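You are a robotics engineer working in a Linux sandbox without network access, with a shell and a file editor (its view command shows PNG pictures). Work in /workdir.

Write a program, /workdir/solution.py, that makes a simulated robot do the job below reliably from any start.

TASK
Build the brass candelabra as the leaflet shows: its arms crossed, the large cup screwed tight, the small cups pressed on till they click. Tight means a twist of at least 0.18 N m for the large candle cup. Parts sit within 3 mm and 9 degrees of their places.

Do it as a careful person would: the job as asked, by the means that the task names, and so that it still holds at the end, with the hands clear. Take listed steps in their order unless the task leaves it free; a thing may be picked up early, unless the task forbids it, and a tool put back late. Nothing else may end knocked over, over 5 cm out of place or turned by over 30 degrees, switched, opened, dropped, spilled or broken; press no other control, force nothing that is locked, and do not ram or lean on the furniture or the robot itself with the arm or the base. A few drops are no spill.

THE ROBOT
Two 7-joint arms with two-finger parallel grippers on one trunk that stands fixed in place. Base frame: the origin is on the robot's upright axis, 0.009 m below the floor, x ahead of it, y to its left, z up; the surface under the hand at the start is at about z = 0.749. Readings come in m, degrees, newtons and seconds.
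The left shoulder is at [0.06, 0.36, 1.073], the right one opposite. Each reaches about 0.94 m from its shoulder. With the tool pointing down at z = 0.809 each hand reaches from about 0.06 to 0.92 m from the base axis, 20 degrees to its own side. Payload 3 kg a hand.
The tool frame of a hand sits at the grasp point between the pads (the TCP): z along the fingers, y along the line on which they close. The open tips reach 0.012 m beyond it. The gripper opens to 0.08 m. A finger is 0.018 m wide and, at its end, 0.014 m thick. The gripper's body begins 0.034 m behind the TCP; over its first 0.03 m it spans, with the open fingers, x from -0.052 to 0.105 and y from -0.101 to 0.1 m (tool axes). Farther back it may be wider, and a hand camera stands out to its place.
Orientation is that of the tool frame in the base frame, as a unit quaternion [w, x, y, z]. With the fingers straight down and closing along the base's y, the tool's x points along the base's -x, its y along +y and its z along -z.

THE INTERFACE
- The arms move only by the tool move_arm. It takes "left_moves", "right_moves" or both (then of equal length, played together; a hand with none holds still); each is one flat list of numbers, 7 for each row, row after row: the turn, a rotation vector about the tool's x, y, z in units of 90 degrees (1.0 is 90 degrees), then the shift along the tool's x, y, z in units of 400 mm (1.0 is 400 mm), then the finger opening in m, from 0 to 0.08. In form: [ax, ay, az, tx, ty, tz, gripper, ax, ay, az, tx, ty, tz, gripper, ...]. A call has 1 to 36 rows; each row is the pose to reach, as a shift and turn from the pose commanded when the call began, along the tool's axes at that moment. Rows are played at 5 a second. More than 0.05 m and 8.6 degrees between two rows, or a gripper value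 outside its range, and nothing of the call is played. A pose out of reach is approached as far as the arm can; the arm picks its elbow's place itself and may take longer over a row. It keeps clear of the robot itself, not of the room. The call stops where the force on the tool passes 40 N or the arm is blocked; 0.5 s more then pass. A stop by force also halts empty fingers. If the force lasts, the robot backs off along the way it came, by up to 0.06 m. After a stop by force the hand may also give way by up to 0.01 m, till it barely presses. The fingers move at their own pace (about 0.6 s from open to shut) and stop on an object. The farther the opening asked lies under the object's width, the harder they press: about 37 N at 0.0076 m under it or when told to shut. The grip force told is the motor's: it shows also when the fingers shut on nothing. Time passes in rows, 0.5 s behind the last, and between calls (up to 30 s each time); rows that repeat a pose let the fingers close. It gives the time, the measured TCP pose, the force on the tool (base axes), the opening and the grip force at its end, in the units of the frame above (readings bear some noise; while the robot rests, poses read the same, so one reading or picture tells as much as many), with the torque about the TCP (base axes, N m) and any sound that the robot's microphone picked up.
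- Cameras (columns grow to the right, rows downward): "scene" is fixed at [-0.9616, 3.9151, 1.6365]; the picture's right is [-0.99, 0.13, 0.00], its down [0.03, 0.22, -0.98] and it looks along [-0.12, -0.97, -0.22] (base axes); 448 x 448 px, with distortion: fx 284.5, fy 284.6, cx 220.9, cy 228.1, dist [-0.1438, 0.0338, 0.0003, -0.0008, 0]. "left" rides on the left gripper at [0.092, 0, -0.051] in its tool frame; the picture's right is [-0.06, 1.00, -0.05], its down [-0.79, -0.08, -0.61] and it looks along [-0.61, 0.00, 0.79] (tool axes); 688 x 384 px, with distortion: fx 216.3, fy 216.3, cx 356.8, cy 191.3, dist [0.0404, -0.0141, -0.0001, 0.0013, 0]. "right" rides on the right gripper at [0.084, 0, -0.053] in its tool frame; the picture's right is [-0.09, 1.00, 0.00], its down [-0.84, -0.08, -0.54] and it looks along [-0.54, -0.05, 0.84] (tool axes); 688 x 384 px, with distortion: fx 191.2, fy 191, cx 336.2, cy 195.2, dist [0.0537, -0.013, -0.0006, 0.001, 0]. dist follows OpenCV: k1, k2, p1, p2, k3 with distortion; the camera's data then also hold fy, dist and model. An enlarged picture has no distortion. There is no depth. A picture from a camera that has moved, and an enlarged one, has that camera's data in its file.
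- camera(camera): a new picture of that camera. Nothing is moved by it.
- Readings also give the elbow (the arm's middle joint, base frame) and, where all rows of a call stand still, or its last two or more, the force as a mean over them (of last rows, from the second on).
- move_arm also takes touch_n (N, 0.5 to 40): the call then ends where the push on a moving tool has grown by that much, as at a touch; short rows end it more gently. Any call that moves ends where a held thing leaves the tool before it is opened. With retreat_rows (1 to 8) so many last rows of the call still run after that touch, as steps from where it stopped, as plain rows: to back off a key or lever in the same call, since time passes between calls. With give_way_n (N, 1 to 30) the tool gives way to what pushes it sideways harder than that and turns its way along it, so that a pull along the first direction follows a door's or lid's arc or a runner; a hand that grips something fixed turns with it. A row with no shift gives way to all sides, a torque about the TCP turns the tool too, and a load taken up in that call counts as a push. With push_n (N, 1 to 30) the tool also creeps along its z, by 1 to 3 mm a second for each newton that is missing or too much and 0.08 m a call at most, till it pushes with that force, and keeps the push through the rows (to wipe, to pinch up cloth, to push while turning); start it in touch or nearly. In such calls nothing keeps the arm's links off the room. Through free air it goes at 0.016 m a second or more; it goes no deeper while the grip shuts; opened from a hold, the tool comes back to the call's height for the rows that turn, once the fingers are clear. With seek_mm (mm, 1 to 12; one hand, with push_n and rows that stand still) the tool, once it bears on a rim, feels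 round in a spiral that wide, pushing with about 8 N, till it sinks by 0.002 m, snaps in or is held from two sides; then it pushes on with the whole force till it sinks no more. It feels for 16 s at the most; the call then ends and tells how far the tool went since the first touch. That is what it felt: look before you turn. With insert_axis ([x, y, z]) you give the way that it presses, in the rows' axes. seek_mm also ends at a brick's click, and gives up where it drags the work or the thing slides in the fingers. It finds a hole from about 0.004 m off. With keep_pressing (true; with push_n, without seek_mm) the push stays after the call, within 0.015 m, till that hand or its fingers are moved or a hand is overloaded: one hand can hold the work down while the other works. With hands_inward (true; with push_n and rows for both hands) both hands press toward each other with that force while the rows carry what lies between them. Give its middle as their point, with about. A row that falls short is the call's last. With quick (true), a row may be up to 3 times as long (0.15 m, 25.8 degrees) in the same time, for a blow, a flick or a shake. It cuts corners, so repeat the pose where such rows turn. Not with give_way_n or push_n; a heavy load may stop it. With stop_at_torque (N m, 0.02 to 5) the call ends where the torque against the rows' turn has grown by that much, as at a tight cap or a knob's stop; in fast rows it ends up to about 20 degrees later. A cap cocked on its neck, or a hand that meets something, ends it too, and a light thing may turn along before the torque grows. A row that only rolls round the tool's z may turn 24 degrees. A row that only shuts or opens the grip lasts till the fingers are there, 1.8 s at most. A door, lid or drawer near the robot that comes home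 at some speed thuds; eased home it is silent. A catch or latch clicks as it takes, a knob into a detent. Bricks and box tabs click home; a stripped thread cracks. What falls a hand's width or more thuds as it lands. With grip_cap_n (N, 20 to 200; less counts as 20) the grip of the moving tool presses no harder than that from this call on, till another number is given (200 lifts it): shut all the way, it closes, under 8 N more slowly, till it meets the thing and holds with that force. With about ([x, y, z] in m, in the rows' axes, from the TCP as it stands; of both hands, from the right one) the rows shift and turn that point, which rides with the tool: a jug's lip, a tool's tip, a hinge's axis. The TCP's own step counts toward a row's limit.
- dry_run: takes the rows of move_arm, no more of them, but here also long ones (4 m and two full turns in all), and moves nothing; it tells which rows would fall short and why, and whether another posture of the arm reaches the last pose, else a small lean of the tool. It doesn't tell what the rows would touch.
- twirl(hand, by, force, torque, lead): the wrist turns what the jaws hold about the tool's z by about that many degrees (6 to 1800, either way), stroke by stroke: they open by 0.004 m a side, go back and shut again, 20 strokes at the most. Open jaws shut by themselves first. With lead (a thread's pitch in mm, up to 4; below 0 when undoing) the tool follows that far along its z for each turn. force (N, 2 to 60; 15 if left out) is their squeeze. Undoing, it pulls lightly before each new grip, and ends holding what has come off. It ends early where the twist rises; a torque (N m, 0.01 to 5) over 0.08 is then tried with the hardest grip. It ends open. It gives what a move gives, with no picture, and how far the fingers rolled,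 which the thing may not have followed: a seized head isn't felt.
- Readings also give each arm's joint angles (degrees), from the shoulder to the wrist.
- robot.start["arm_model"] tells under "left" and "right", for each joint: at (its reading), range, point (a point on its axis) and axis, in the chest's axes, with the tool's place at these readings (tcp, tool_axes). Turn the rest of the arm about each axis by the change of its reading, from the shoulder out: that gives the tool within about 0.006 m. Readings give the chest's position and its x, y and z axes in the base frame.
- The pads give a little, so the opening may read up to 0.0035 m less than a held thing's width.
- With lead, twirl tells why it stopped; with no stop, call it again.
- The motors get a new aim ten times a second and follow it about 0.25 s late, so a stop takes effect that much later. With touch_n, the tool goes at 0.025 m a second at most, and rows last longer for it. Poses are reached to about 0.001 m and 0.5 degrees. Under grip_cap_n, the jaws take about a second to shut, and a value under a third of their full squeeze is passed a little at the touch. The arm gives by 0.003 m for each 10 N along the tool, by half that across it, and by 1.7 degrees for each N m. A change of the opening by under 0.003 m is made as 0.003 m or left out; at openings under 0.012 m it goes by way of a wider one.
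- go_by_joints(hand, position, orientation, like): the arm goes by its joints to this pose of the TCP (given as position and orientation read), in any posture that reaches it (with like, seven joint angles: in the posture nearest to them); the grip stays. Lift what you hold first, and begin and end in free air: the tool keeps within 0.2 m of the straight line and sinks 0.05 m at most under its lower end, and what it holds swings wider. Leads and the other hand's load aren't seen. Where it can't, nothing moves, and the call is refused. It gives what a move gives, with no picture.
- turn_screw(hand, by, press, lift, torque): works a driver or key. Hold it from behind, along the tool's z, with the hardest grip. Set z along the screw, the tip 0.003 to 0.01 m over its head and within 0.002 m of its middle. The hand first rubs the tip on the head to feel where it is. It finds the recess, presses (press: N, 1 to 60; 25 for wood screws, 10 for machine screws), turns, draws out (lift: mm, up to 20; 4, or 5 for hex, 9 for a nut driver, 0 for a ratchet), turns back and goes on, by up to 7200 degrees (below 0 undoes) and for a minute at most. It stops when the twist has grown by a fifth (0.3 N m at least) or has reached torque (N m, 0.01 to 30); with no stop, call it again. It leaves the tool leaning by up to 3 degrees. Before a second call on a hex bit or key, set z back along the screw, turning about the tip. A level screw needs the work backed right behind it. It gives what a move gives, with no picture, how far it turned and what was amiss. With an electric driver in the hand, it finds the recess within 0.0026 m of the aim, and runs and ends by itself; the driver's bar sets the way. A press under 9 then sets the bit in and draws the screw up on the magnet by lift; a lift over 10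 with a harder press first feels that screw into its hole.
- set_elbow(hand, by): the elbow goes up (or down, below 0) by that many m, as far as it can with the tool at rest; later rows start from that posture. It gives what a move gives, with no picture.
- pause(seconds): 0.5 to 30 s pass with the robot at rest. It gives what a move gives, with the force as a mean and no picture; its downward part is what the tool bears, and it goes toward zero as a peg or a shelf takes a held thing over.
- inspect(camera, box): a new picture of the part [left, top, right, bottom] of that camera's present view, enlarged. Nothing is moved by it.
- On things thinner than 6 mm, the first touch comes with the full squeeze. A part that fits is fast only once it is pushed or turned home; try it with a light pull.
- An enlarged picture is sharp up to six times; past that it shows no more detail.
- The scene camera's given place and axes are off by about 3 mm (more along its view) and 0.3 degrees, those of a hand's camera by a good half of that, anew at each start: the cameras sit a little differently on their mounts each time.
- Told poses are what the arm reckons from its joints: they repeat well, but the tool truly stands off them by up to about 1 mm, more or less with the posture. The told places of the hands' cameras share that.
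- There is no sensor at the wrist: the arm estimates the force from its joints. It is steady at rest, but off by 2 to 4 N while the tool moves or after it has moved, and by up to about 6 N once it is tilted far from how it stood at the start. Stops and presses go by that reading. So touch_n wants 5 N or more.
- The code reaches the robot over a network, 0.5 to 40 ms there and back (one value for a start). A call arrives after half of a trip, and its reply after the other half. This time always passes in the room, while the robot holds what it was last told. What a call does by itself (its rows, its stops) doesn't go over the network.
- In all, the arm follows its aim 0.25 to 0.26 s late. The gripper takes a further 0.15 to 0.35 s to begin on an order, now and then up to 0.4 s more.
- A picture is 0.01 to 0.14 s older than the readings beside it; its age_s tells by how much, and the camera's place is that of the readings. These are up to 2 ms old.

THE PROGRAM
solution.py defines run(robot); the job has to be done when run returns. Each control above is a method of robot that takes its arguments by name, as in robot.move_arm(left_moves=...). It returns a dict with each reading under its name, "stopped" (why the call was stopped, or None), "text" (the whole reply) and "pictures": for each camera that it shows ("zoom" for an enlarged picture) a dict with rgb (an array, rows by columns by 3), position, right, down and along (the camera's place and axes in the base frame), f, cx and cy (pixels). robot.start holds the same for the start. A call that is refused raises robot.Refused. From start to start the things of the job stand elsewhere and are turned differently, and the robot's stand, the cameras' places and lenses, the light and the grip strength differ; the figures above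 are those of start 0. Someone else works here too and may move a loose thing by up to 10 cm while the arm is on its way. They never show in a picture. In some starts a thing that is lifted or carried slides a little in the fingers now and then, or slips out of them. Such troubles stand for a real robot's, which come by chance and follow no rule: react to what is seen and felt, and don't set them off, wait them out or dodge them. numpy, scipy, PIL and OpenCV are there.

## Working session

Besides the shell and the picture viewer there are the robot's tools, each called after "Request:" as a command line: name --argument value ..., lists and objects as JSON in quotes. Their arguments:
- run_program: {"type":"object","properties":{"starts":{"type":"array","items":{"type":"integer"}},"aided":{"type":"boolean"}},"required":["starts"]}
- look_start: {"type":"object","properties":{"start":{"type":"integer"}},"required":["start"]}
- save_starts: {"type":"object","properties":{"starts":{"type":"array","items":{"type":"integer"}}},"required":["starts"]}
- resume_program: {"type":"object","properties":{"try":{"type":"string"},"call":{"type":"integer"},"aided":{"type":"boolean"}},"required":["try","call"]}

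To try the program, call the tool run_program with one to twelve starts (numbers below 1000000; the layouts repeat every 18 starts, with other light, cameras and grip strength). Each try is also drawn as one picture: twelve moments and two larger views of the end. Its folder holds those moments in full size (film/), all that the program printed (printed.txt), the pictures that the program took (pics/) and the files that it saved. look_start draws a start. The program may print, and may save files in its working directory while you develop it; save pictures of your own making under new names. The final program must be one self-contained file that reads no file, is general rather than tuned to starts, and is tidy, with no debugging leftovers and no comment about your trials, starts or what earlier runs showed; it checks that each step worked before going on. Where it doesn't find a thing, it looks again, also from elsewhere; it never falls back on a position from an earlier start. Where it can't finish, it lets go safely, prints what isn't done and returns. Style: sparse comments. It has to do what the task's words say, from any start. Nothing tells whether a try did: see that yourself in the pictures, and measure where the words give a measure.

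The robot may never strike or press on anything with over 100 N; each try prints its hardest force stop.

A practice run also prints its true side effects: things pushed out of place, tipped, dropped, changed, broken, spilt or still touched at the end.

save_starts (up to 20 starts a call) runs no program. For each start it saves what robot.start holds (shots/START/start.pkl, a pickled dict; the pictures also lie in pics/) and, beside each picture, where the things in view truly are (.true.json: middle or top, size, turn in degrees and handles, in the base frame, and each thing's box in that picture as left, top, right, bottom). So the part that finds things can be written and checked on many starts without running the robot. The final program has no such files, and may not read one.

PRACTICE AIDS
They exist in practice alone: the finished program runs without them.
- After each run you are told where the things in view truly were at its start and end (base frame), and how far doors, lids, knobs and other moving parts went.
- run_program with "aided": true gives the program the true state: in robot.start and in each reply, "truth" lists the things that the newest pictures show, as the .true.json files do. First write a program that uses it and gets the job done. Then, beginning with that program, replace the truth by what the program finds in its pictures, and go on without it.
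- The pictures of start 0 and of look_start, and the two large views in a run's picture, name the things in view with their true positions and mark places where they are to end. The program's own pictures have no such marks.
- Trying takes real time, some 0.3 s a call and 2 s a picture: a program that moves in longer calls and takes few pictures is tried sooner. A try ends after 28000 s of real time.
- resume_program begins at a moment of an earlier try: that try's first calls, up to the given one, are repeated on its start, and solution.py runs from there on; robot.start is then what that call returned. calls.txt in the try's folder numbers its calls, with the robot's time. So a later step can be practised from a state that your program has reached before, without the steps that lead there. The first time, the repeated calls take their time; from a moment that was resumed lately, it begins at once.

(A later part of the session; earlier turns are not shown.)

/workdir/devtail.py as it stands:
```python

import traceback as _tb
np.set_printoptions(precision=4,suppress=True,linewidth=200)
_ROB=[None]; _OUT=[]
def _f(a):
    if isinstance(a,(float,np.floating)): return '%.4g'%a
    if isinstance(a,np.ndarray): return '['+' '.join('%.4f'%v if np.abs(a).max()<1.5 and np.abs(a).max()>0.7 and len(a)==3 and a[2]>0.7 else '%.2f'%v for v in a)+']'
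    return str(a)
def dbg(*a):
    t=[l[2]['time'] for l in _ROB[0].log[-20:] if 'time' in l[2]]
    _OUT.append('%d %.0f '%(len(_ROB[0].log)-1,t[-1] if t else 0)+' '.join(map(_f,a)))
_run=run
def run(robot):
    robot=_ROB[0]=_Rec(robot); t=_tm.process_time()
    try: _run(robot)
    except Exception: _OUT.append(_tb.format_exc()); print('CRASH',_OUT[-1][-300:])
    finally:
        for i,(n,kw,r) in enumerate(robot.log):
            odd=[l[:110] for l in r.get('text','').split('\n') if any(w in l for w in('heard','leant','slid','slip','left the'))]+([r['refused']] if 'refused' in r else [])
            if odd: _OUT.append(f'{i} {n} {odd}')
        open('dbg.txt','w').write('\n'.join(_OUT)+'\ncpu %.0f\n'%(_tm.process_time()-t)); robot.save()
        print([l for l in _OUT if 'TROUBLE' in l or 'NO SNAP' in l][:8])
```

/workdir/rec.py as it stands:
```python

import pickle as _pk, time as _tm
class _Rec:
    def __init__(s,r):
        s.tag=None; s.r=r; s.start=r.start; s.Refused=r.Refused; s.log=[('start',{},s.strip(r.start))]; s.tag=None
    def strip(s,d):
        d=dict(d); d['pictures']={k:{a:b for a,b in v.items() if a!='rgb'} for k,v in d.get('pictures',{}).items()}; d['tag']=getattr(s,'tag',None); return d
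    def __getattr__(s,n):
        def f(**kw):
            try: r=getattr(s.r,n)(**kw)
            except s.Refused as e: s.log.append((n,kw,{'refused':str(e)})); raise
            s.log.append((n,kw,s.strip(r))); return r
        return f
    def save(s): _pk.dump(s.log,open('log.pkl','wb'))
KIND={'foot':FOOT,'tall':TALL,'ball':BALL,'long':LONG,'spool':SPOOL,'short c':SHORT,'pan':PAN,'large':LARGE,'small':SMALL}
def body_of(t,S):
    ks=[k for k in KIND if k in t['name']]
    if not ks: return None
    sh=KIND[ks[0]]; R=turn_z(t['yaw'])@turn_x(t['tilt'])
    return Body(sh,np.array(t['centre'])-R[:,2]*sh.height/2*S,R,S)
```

```bash
cd /workdir && ls && wc -l src/*.py && cat build.sh
```

```text
bak
build.sh
cal.pkl
calls.py
devtail.py
dv.py
ed.py
exp1.py
exp2.py
exp3.py
exp4.py
exp5.py
exp6.py
exp7.py
exp8.py
lib0.py
mont.py
pics
rec.py
runs
sab1.py
shots
show.py
solution.py
src
start0
stats.py
summ.py
t1.py
t10.py
t11.py
t12.py
t13.py
t14.py
t15.py
t2.py
t3.py
t4.py
t5.py
t6.py
t7.py
t8.py
t9.py
v
vw.py
  303 src/a_shapes.py
  306 src/b_vision.py
  295 src/c_arms.py
  157 src/d_bench.py
  299 src/e_plans.py
  126 src/f_scout.py
  364 src/g_work.py
 1850 total
#!/bin/bash
cd /workdir
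if [ "$1" = final ]; then cat src/[a-y]_*.py | grep -v '#D$' > solution.py; else cat src/[a-y]_*.py rec.py devtail.py > solution.py; fi
python -c "import solution" && wc -l solution.py
```

```bash
cd /workdir && cat src/a_shapes.py src/b_vision.py
```

```text
"""Builds the brass candelabra, finding its parts by fitting their shapes to the hands' pictures."""
import collections
import contextlib
import copy
import functools
import itertools

import cv2
import numpy as np
from scipy.optimize import least_squares
from scipy.sparse.csgraph import dijkstra
from scipy.spatial import cKDTree
from scipy.spatial.transform import Rotation

UP = np.array([0.0, 0.0, 1.0])
HANDS = ("left", "right")
SIDE = {"left": 1, "right": -1}


class Trouble(Exception):
    """A step did not work."""


class Slip(Trouble):
    """A part has left the fingers."""


class Upset(Trouble):
    """A step did not work, and the candelabra may have been moved."""


def turn_x(angle):
    c, s = np.cos(np.radians(angle)), np.sin(np.radians(angle))
    return np.array([[1, 0, 0], [0, c, -s], [0, s, c]])


def turn_y(angle):
    c, s = np.cos(np.radians(angle)), np.sin(np.radians(angle))
    return np.array([[c, 0, s], [0, 1, 0], [-s, 0, c]])


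def turn_z(angle):
    c, s = np.cos(np.radians(angle)), np.sin(np.radians(angle))
    return np.array([[c, -s, 0], [s, c, 0], [0, 0, 1]])


def turn(vector):
    return cv2.Rodrigues(np.radians(np.asarray(vector, float)))[0]


def turn_vector(R):
    return Rotation.from_matrix(R).as_rotvec(degrees=True)


def wrap(angle, period=360):
    return (angle + period / 2) % period - period / 2


def heading(vector):
    return float(np.degrees(np.arctan2(vector[1], vector[0])))


def norm(vector):
    return float(np.linalg.norm(vector))


def unit(vectors):
    return vectors / np.maximum(np.linalg.norm(vectors, axis=-1, keepdims=True), 1e-12)


def along_line(a, b, step):
    count = max(1, round(norm(np.subtract(b, a)) / step))
    return a + np.outer((np.arange(count) + 0.5) / count, np.subtract(b, a))


def corners(low, high):
    return np.array(list(itertools.product(*zip(low, high))), float)


def ring(radius, z, count, x=0.0):
    angle = np.arange(count) * 2 * np.pi / count
    return np.c_[x + radius * np.cos(angle), radius * np.sin(angle), np.full(count, float(z))]


# ---------------------------------------------------------------- shapes, in mm at nominal size

SHARP = "a corner that shows as a line"


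class Lathe:
    """A turned solid; its section (radius, height) runs outward, up and back inward."""

    def __init__(self, section, x=0.0):
        self.section = np.array([point[:2] for point in section], float)
        self.creases = [i for i, point in enumerate(section) if SHARP in point]
        self.origin = np.array([x, 0.0, 0.0])
        self.sides = np.roll(self.section, -1, 0) - self.section
        self.normals = unit(np.c_[self.sides[:, 1], -self.sides[:, 0]])
        self.low = self.section[:, 1].min() - 1
        outline = np.round((self.section - [0, self.low]) * 10).astype(np.int32)
        solid = np.zeros(outline.max(0)[::-1] + 10, np.uint8)
        self.solid = cv2.erode(cv2.fillPoly(solid, [outline], 1), np.ones((5, 5))) > 0
        self.pieces = [np.r_[ring(*a, 20, x), ring(*(a + d), 20, x)]
                       for a, d in zip(self.section, self.sides) if d[1] > 0]
        rim = [p for a, d in zip(self.section, self.sides) if d[1] > 0 for p in (a, *along_line(a, a + d, 8), a + d)]
        self.skin = np.concatenate([ring(r, z, max(6, int(r * 1.2)), x) for r, z in rim])

    def inside(self, points):
        radius = np.hypot(points[..., 0] - self.origin[0], points[..., 1])
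        rows = np.clip((points[..., 2] - self.low) * 10 + 0.5, 0, self.solid.shape[0] - 1).astype(int)
        return self.solid[rows, np.minimum(radius * 10 + 0.5, self.solid.shape[1] - 1).astype(int)]

    def edges(self, eye, step):
        eye = eye - self.origin
        away, bearing = max(np.hypot(*eye[:2]), 1e-6), np.arctan2(eye[1], eye[0])
        for i, ((r, z), side, (nr, nz)) in enumerate(zip(self.section, self.sides, self.normals)):
            if r > 0:
                points = ring(r, z, int(np.clip(2 * np.pi * r / step, 24, 120)))
                outward = points[:, :2] @ eye[:2] / r - r
                before, after = (n[0] * outward + n[1] * (eye[2] - z) > 0 for n in self.normals[[i - 1, i]])
                points = points[before | after if i in self.creases else before != after]
                yield points + self.origin, np.cross(UP, points) / r
            if abs(nr) > 1e-6:
                cosine = (nr * r - nz * (eye[2] - z)) / (nr * away)
                for angle in bearing + np.arccos(cosine) * np.array([-1, 1]) if abs(cosine) < 1 else ():
                    plane = np.array([[np.cos(angle), np.sin(angle), 0], UP])
                    points = along_line(self.section[i], self.section[i] + side, step) @ plane
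                    yield points + self.origin, np.tile(unit(side @ plane), (len(points), 1))


class Tube:
    """A round bar bent in the x-z plane."""

    def __init__(self, path, radius):
        path = np.array([[x, 0, z] for x, z in path], float)
        self.radius = radius
        self.line = np.concatenate([along_line(a, b, 2.0) for a, b in zip(path, path[1:])])
        self.way = unit(np.gradient(self.line, axis=0))
        ball = radius * unit(np.r_[corners([-1] * 3, [1] * 3), np.eye(3), -np.eye(3)])
        self.pieces = [np.r_[a + ball, b + ball] for a, b in zip(path, path[1:])]
        self.skin = (self.line[::3, None] + ball[8:]).reshape(-1, 3)
        sheet = np.ones((120, 480), np.uint8)
        cv2.polylines(sheet, [np.round(path[:, ::2] * 2 + [240, 20]).astype(np.int32)], False, 0)
        self.distance = cv2.distanceTransform(sheet, cv2.DIST_L2, 5) / 2

    def inside(self, points):
        rows = np.clip(points[..., 2] * 2 + 20.5, 0, 119).astype(int)
        cols = np.clip(points[..., 0] * 2 + 240.5, 0, 479).astype(int)
        return np.hypot(self.distance[rows, cols], points[..., 1]) < self.radius - 0.6

    def edges(self, eye, step):
        across = self.radius * unit(np.cross(self.way, eye - self.line))
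        yield self.line + across, self.way
        yield self.line - across, self.way


class Square:
    """An upright square bar with bevelled edges or, without height, the rim of a square hole."""

    def __init__(self, side, low, high, bevel=0.0):
        self.half, self.low, self.high, self.bevel = side / 2, low, high, bevel
        a, b, top = side / 2, side / 2 - bevel, high - bevel
        lines = [[(b, -b, high), (b, b, high)]]
        if high > low:
            lines += [[(a, -b, top), (a, b, top)], [(a, -b, top), (a, -b, low)], [(a, b, top), (a, b, low)]]
        self.lines = np.concatenate([lines @ turn_z(angle) for angle in (0, 90, 180, 270)])
        self.pieces = [corners((-a, -a, low), (a, a, high))]
        self.skin = np.concatenate([along_line(*line, 8) for line in self.lines])

    def inside(self, points):
        within = np.abs(points[..., :2]).max(-1) < self.half - max(0.2, self.bevel)
        return within & (points[..., 2] > self.low) & (points[..., 2] < self.high - 0.2)

    def edges(self, eye, step):
        for a, b in self.lines:
            points = along_line(a, b, step)
            yield points, np.tile(unit(b - a), (len(points), 1))


class Shape:
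    def __init__(self, name, *solids):
        self.name, self.solids = name, solids
        self.pieces = [piece for solid in solids for piece in solid.pieces]
        self.hull = np.concatenate(self.pieces)
        self.cuts = np.cumsum([len(piece) for piece in self.pieces])[:-1]
        skin = np.concatenate([solid.skin for solid in solids])
        self.skin = skin[np.unique(np.round(skin / 4), axis=0, return_index=True)[1]]
        self.height, self.radius = self.hull[:, 2].max(), self.hull[:, 0].max()

    def edges(self, eye, step):
        """Points on the edges that are seen from the eye, and their directions."""
        found = [edge for solid in self.solids for edge in solid.edges(eye, step)]
        points, ways = (np.concatenate(column) for column in zip(*found))
        depths = np.r_[0.5:20:1.0, 20:2 * max(self.height, self.radius):2.5]
        sight = points[:, None] + unit(eye - points)[:, None] * depths[:, None]
        seen = ~np.any([solid.inside(sight).any(1) for solid in self.solids], 0)
        return points[seen], ways[seen]


BOSS, SHOULDER, TIP = 32.0, 178.0, 206.0
HUB, CUP_SEAT, PEG = 18.0, 28.0, 36.0


def thread(low):
    return Lathe([(0, low), (4, low), (4, 204.8), (3.05, TIP, SHARP), (0, TIP)])


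def bored(name, outside, bore):
    top = outside[-1][1]
    inside = [(bore + 1, top, SHARP), (bore, top - 1.05, SHARP), (bore, 1.05, SHARP)]
    return Shape(name, Lathe([(bore + 1, 0, SHARP), *outside, *inside]))


def cup(name, outside, mouth, floor, bore):
    top = outside[-1][1]
    inside = [(mouth, top, SHARP), (mouth, floor), (0, floor), (0, floor - 3), (bore, floor - 3), (bore, 1, SHARP)]
    return Shape(name, Lathe([(bore + 1, 0, SHARP), *outside, *inside]))


def saucer(x=0.0):
    return Lathe([(0, 21), (5, 21), (19, 26), (20, 29, SHARP), (18.5, 29), (10.8, 25.8), (10, 28, SHARP), (3.5, 28),
                  (3.5, 34.7), (2.3, PEG, SHARP), (0, PEG)], x)


def arm_shape(name, reach):
    wave = [(0.2, 13), (0.3, 15.5), (0.42, 12.5), (0.55, 6.9), (0.68, 4), (0.8, 3.4), (0.92, 4.3)]
    bend = [(11, 10.3), *((share * reach, z) for share, z in wave), (reach - 1.7, 7.3), (reach, 12), (reach, 21)]
    hub = Lathe([(0, 0), (12.1, 0, SHARP), (12.1, HUB, SHARP), (0, HUB)])
    tubes = [Tube([(way * x, z) for x, z in bend], 3.45) for way in (1, -1)]
    return Shape(name, hub, Square(9.7, HUB, HUB), saucer(reach), saucer(-reach), *tubes)


@functools.cache
def rod_shape(low):
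    return Shape("rod", thread(max(low, SHOULDER)), *([Square(9, low, SHOULDER, 0.3)] if low < SHOULDER else []))


DISC = Shape("foot", Lathe([(0, 0), (60, 0), (60, 3.2), (58, 6), (45, 11), (30, 16), (20, 20), (14, 26), (16, 30),
                            (16, BOSS, SHARP), (0, BOSS)]))
FOOT = Shape("foot", *DISC.solids, *rod_shape(BOSS).solids)
TALL = bored("tall stem piece", [(14, 0, SHARP), (14, 3), (11.8, 6), (16.8, 12), (18, 19.5), (16, 28), (10.2, 41.5),
                                 (10.2, 47.5), (13, 50), (13, 60, SHARP)], 6.8)
BALL = bored("stem ball", [(12, 0, SHARP), (16.4, 3), (18, 5.5), (18, 18.5), (16.4, 21), (12, 24, SHARP)], 6.8)
SPOOL = bored("stem spool", [(13, 0, SHARP), (13, 3, SHARP), (10.5, 5, SHARP), (10.5, 23), (13, 25),
                             (13, 28, SHARP)], 6.8)
PAN = bored("drip pan", [(11, 0, SHARP), (11, 8), (25, 11), (26, 14, SHARP), (24.5, 14), (12, 10.3),
                         (10, 14, SHARP)], 4.5)
LARGE = cup("large cup", [(11.5, 0, SHARP), (11.5, 3), (10.1, 6), (14.5, 18, SHARP), (14.5, 36, SHARP), (15.5, 38),
                          (15.5, 40, SHARP)], 12.75, 20, 4.3)
SMALL = cup("small cup", [(9.5, 0, SHARP), (9.5, 2.2), (8, 6), (12.5, 10.8), (12.5, 25), (13.5, 30, SHARP)],
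            10.9, 12, 3.8)
SAUCER = Shape("saucer", saucer())
LONG, SHORT = arm_shape("long arm", 95.0), arm_shape("short arm", 66.0)
ARMS = {LONG: 95.0, SHORT: 66.0}
STACK = {TALL: 32.0, BALL: 92.0, LONG: 116.0, SPOOL: 134.0, SHORT: 162.0, PAN: 180.0, LARGE: 194.0}


class Body:
    """A shape at a place; scale is in metres for each nominal millimetre."""

    def __init__(self, shape, p, R, scale):
        self.shape, self.p, self.R, self.scale = shape, np.array(p, float), R, scale
        self.score = 0.0

    def world(self, points):
        return self.p + self.scale * np.asarray(points, float) @ self.R.T

    def local(self, points):
        return (points - self.p) @ self.R / self.scale

    def on_axis(self, height):
        return self.world(height * UP)

    @property
    def centre(self):
        return self.on_axis(self.shape.height / 2)

    @property
    def tilt(self):
        return float(np.degrees(np.arccos(np.clip(self.R[2, 2], -1, 1))))

    @property
    def lowest(self):
        return self.world(self.shape.hull)[:, 2].min()

    def resembles(self, other):
        aligned = self.R[:, 2] @ other.R[:, 2]
        return self.shape is other.shape and (abs(aligned) if self.shape in (BALL, SPOOL) else aligned) > 0.8

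    def moved(self, shift=(0, 0, 0), spin=(0, 0, 0), growth=0.0, pivot=None):
        pivot, R = self.p if pivot is None else pivot, turn(spin)
        return Body(self.shape, pivot + shift + R @ (self.p - pivot), R @ self.R, self.scale * (1 + growth))

    def carried(self, p, R):
        return Body(self.shape, p + R @ self.p, R @ self.R, self.scale)

    def seen_from(self, p, R):
        return self.carried(-R.T @ p, R.T)

    def with_shape(self, shape):
        return Body(shape, self.p, self.R, self.scale)


# ---------------------------------------------------------------- pictures

class Camera:
    def __init__(self, p, R, focus, centre, size, dist=None):
        self.p, self.R, self.size, self.dist = p, R, size, dist
        self.focus, self.centre = np.array(focus, float), np.array(centre, float)

    def adjusted(self, error):
        """The camera moved on its mount by three shifts (m) and three turns (degrees)."""
        return Camera(self.p + self.R @ error[:3], self.R @ turn(error[3:]), self.focus, self.centre, self.size,
                      self.dist)

    @property
    def pose(self):
        return self.p, self.R

    def carried(self, p, R):
        return Camera(p + R @ self.p, R @ self.R, self.focus, self.centre, self.size, self.dist)

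    def project(self, points):
        local = (points - self.p) @ self.R
        flat = local[..., :2] / np.maximum(local[..., 2:], 1e-3)
        if self.dist is not None:
            k1, k2, p1, p2, k3 = self.dist
            x, y = np.moveaxis(np.clip(flat, -3, 3), -1, 0)
            r2 = np.minimum(x * x + y * y, 4.5)
            skew = np.stack([2 * p1 * x * y + p2 * (r2 + 2 * x * x), p1 * (r2 + 2 * y * y) + 2 * p2 * x * y], -1)
            flat = flat * (1 + r2 * (k1 + r2 * (k2 + r2 * k3)))[..., None] + skew
        return flat * self.focus + self.centre

    def rays(self, pixels):
        flat = (np.asarray(pixels, float) - self.centre) / self.focus
        if self.dist is not None:
            flat = cv2.undistortPoints(flat.reshape(-1, 1, 2), np.eye(3), self.dist).reshape(flat.shape)
        return unit(np.concatenate([flat, np.ones_like(flat[..., :1])], -1)) @ self.R.T

    def on_level(self, pixels, z):
        rays = self.rays(pixels)
        return self.p + rays * (z - self.p[2]) / np.minimum(rays[..., 2:], -1e-3)

    def shows(self, pixels, border=2):
        return np.all((pixels >= border) & (pixels <= np.array(self.size) - 1 - border), -1)

    def facing(self, point, half, pixel):
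        """An ideal camera at the same place that looks straight at the point."""
        along = unit(point - self.p)
        right = unit(np.cross(self.R[:, 1], along))
        count, focus = 2 * int(half / pixel) + 1, norm(point - self.p) / pixel
        return Camera(self.p, np.c_[right, np.cross(along, right), along], (focus, focus), (count // 2,) * 2,
                      (count, count))

    def grid(self):
        return np.stack(np.meshgrid(*map(np.arange, self.size)), -1)

    def draw(self, pieces, mask=None):
        mask = np.zeros(self.size[::-1], np.uint8) if mask is None else mask
        for pixels in pieces:
            hull = cv2.convexHull(np.clip(pixels * 16, -1e6, 1e6).astype(np.int32))
            cv2.fillConvexPoly(mask, hull, 1, cv2.LINE_8, 4)
        return mask

    def fingers(self, tool, opening):
        return self.draw([self.project(tool[0] + piece @ tool[1].T) for piece in hand_pieces(opening)])

    def outline(self, body, mask=None):
        return self.draw(np.split(self.project(body.world(body.shape.hull)), body.shape.cuts), mask)


def camera_of(picture):
    axes = Rotation.from_matrix(np.array([picture["right"], picture["down"], picture["along"]]).T).as_matrix()
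    return Camera(np.array(picture["position"], float), axes, (picture["f"], picture.get("fy", picture["f"])),
                  (picture["cx"], picture["cy"]), picture["rgb"].shape[1::-1],
                  np.array(picture["dist"], float) if "dist" in picture else None)


def hand_pieces(opening):
    """Convex pieces of the fingers and the palm, in the tool frame."""
    pieces = [corners((-0.016, -0.11, -0.08), (0.016, 0.11, -0.034))]
    for way in (1, -1):
        inner = opening / 2
        pad = corners((-0.0105, inner, -0.007), (0.0105, inner + 0.017, 0.0135))
        knuckle = corners((-0.012, inner + 0.008, -0.006), (0.012, inner + 0.018, -0.004))
        root = corners((-0.014, inner + 0.02, -0.04), (0.014, inner + 0.045, -0.034))
        pieces += [pad * [1, way, 1], np.r_[knuckle, root] * [1, way, 1]]
    return pieces


def sample(image, pixels):
    pixels = np.asarray(pixels, np.float32)
    rows = pixels.reshape(-1, pixels.shape[-2], 2)
    values = cv2.remap(image, rows, None, cv2.INTER_LINEAR, borderMode=cv2.BORDER_REPLICATE)
    return values.reshape(pixels.shape[:-1] + image.shape[2:])


def grow(mask, radius):
    size = 2 * max(1, int(round(abs(radius)))) + 1
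    kernel = cv2.getStructuringElement(cv2.MORPH_ELLIPSE, (size, size))
    return (cv2.dilate if radius > 0 else cv2.erode)(mask.astype(np.uint8), kernel)


def tones(rgb):
    """Redness, blueness and brightness, as logarithms."""
    r, g, b = np.moveaxis(np.log(rgb + 6.0), -1, 0)
    return np.stack([r - g, b - g, (r + 2 * g + b) / 4], -1)


class Shot:
    def __init__(self, rgb, camera, tool, opening):
        self.camera, self.tool = camera, tool
        self.image = cv2.GaussianBlur(rgb.astype(np.float32), (0, 0), 0.9)
        self.hidden = camera.fingers(tool, opening)
        slope = np.linalg.norm(self.image[::3, 2::3] - self.image[::3, :-2:3], axis=-1) / 2
        self.grain = max(0.25, float(np.percentile(slope, 35)))
        self.unlike = self.brassy = None

    def open_at(self, pixels, border=2):
        return self.camera.shows(pixels, border) & (sample(self.hidden, pixels) == 0)

    def behind(self, *bodies):
        """The shot without the parts that these bodies hide."""
        shot = copy.copy(self)
        shot.hidden = self.hidden.copy()
        for body in bodies:
            shot.hidden |= grow(self.camera.outline(body), 4)
        return shot

    def tell_from_mat(self, points, expected=None):
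        """Takes the commonest tone at these points as the mat's; unlike passes 1 where a pixel is no mat."""
        pixels, tone = self.camera.project(points), tones(self.image)
        seen = self.open_at(pixels)
        values = sample(tone, pixels[seen]) if seen.sum() > 20 else tone[::20, ::20].reshape(-1, 3)
        values = values[::1 + len(values) // 400]
        alike = np.linalg.norm((values[:, None] - values) * [1, 1, 0.2], axis=-1) < 0.07
        likely = values[:, 0] < -0.05 if expected is None else np.linalg.norm((values - expected)[:, :2], axis=1) < 0.12
        mat = np.median(values[alike[(alike.sum(1) * (likely + 0.1)).argmax()]], 0)
        red, blue, light = np.moveaxis(tone - mat, -1, 0)
        self.brassy = red - blue > 0.2
        self.unlike = np.max([np.hypot(red, blue) / 0.24, (red - blue) / 0.2, np.abs(light + 0.1) / 0.85], 0)
        return mat


# ---------------------------------------------------------------- fitting shapes to edges

GOOD_FIT = 0.42


class Trace:
    """The picture's edges on short lines across a body's expected edges."""

    def __init__(self, shot, body, reach):
        self.camera = camera = shot.camera
        distance = max(0.03, (body.centre - camera.p) @ camera.R[:, 2])
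        self.per_mm = camera.focus[0] * body.scale / distance
        points, ways = body.shape.edges(body.local(camera.p), max(0.6, 4 / self.per_mm))
        pixels = camera.project(body.world(points))
        tangents = camera.project(body.world(points + 0.1 * ways)) - pixels
        keep = shot.open_at(pixels, 4) & (np.linalg.norm(tangents, axis=1) > 0.02 * self.per_mm)
        in_view = keep.sum() >= 12
        keep |= not in_view
        self.points, self.pixels, tangents = points[keep], pixels[keep], unit(tangents[keep])
        self.normals = tangents[:, ::-1] * [1, -1]
        self.half = int(np.clip(reach * self.per_mm, 4, 70)) + 2
        self.offsets = np.arange(-self.half, self.half + 1)
        lines = self.pixels[:, None] + self.normals[:, None] * self.offsets[:, None]
        colours = np.mean([sample(shot.image, lines + k * tangents[:, None]) for k in (-2, 0, 2)], 0)
        slope = np.linalg.norm(np.gradient(colours, axis=1), axis=-1)
        left, middle, right = slope[:, :-2], slope[:, 1:-1], slope[:, 2:]
        peak = (middle > left) & (middle >= right)
        strength = np.clip(middle / shot.grain - 1.5, 0, None)
        self.strength = np.pad(in_view * peak * strength / (strength + 2.5), ((0, 0), (1, 1))).astype(np.float32)
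        fraction = peak * 0.5 * (left - right) / np.minimum(left - 2 * middle + right, -1e-6)
        self.places = self.offsets + np.pad(fraction, ((0, 0), (1, 1)))

    def shift(self, body):
        return ((self.camera.project(body.world(self.points)) - self.pixels) * self.normals).sum(1)

    def support(self, shifts, width):
        """How much edge lies under the points, for each row of shifts."""
        near = self.strength.copy()
        for k in range(1, min(int(2.5 * width) + 1, self.half)):
            fade = np.exp(-0.5 * (k / width) ** 2)
            near[:, k:] = np.maximum(near[:, k:], fade * self.strength[:, :-k])
            near[:, :-k] = np.maximum(near[:, :-k], fade * self.strength[:, k:])
        near[:, [0, -1]] = 0
        columns = np.clip(shifts + self.half + 0.5, 0, 2 * self.half).astype(int)
        return near[np.arange(len(near)), columns].mean(-1)

    def nearest(self, shifts, width):
        weights = self.strength * np.exp(-0.5 * ((self.places - shifts[:, None]) / width) ** 2)
        rows, best = np.arange(len(weights)), weights.argmax(1)
        return self.places[rows, best], weights[rows, best]


def fit(scene, spread, reach):
    """Finds the numbers x for which the (shot, body) of scene(x) lie best on the pictures' edges.

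    spread tells how far each number may be off, reach how far the edges may (mm). Gives x and a score, 0 to 1.
    """
    spread = np.array(spread, float)
    x, axes, chance = np.zeros(len(spread)), np.eye(len(spread)), np.random.default_rng(0)
    for share, search in ((1.0, True), (0.4, True), (0.15, False), (0.0, False)):
        span = max(reach * share, 0.6)
        traces = [Trace(*view, span) for view in scene(x * spread)]
        nudged = [scene((x + 0.01 * axis) * spread) for axis in axes]
        slopes = [np.array([trace.shift(views[i][1]) for views in nudged]).T / 0.01 for i, trace in enumerate(traces)]
        step = np.zeros(len(x))
        if search:
            effect = np.mean([J.T @ J / len(J) / t.per_mm ** 2 for t, J in zip(traces, slopes)], 0)
            mixing = np.linalg.cholesky(np.linalg.inv(axes + effect / (0.4 * span) ** 2))
            best = step[None]
            for size, count in ((1.0, 1200), (0.35, 500), (0.12, 300)):
                steps = np.r_[best, best[chance.integers(len(best), size=count)]
                              + size * chance.normal(size=(count, len(x))) @ mixing.T]
                scores = np.mean([t.support(steps @ J.T, max(1.0, 0.08 * span * size ** 0.5 * t.per_mm))
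                                  for t, J in zip(traces, slopes)], 0) - 0.003 * ((x + steps) ** 2).sum(1)
                best = steps[np.argsort(-scores)[:10]]
            step = best[0]
        for width in (2.0, 1.5, 1.2, 1.2):
            normal, pull, scores = axes.copy(), -x, []
            for trace, J in zip(traces, slopes):
                tolerance = width * max(1.0, 0.13 * trace.per_mm)
                places, weights = trace.nearest(J @ step, tolerance)
                normal += J.T @ (J * weights[:, None]) / tolerance ** 2
                pull = pull + J.T @ (weights * places) / tolerance ** 2
                scores.append(weights.mean())
            step = np.linalg.solve(normal, pull)
        x = x + step
    return x * spread, float(np.mean(scores))


def locate(shots, body, shift, spin=(0, 0, 0), reach=4.0, pivot=None, axes=np.eye(3), growth=0.0):
    """Fits a body that is off by about shift (mm) and spin (degrees) along and about the axes."""
    spread = np.r_[np.multiply(shift, 1e-3), spin, growth]
    free = np.eye(7)[spread > 0]
    pivot = body.centre if pivot is None else pivot

    def placed(x):
        x = x @ free
        return body.moved(axes @ x[:3], axes @ x[3:6], x[6], pivot)

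    x, score = fit(lambda x: [(shot, placed(x)) for shot in shots], free @ spread, reach)
    found = placed(x)
    found.score = score
    return found


def best_fit(bodies):
    return max(bodies, key=lambda body: body.score)


def locate_loose(shots, part, reach, rise=0.0):
    """Fits a part that stands or lies on the table."""
    lying = 10 < part.tilt < 170
    spin = 4 * lying, 0, 1.5 if part.shape in ARMS else 6 * lying
    return locate(shots, part, (reach / 2, reach / 2, rise), spin, reach, axes=turn_z(heading(part.R[:, 0])))


def fit_size(shots, body, reach):
    return locate(shots, body, (5, 5, 10), reach=reach, growth=0.05)


def calibrate(foot, disc_shots, rod_shots):
    """The foot's place, turn and size and the camera's error, from pictures that one hand took all round it."""
    def alone(shot, body, height, depth, spin, reach):
        axes = shot.camera.facing(body.on_axis(height), 1, 1).R
        body = locate([shot], body, (reach / 2.5, reach / 2.5, depth), reach=reach, axes=axes)
        return locate([shot], body, (0.4, 0.4, 0), (0, 0, spin), 1.5) if spin else body

    def unpack(x):
        return foot.moved(x[:3] / 1000, growth=x[3] / 100), x[4:] / [1000, 1000, 1000, 10, 10, 10]

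    def misfit(x, sights):
        guess, error = unpack(x)
        gaps = [0.08 * x[4:]]
        for shot, body, height, trust in sights:
            camera, point = shot.camera.adjusted(error), body.on_axis(height)
            told = (point - shot.camera.p) @ shot.camera.R * guess.scale / body.scale
            true = (guess.on_axis(height) - camera.p) @ camera.R
            gaps += [1000 * (unit(told) * norm(true) - true), [1000 * trust * (norm(told) - norm(true))]]
        return np.concatenate(gaps)

    def solve(sights):
        sights = [sight for sight in sights if sight[1].score > 0.4]
        solution = least_squares(misfit, np.zeros(10), args=(sights,), loss="soft_l1", f_scale=0.3)
        dbg('  calib', len(sights), np.linalg.norm(solution.fun[6:].reshape(-1, 4)[:, :3], axis=1).round(1), solution.fun[9::4].round(1))  #D
        return unpack(solution.x)

    foot = fit_size(disc_shots, foot.with_shape(DISC), 12)
    discs = [(shot, alone(shot, foot, 10, 6, 0, 7), 10, 0.3) for shot in disc_shots]
    rod = solve(discs)[0].with_shape(rod_shape(150))
    rods = [best_fit(alone(shot, rod.moved(spin=yaw * UP), 190, 0, 4, 7) for yaw in range(0, 90, 15))
            for shot in rod_shots]
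    for _ in range(2):
        yaws = np.array([heading(body.R[:, 0]) for body in rods])
        middle = min(yaws, key=lambda yaw: np.abs(wrap(yaws - yaw, 90)).sum())
        yaw = middle + np.clip(wrap(yaws - middle, 90), -2, 2).mean()
        dbg('  yaws', wrap(yaws, 90), [round(b.score, 2) for b in rods])  #D
        found, error = solve(discs + [(shot, body, 190, 0) for shot, body in zip(rod_shots, rods)])
        rod = Body(rod.shape, found.p, turn_z(yaw), found.scale)
        rods = [alone(shot, rod.seen_from(*shot.camera.adjusted(error).pose).carried(*shot.camera.pose), 190, 0, 2, 2)
                for shot in rod_shots]
    if np.median([body.score for body in rods]) < 0.4:
        raise Trouble("the rod is not to be made out")
    return rod.with_shape(FOOT), error
```

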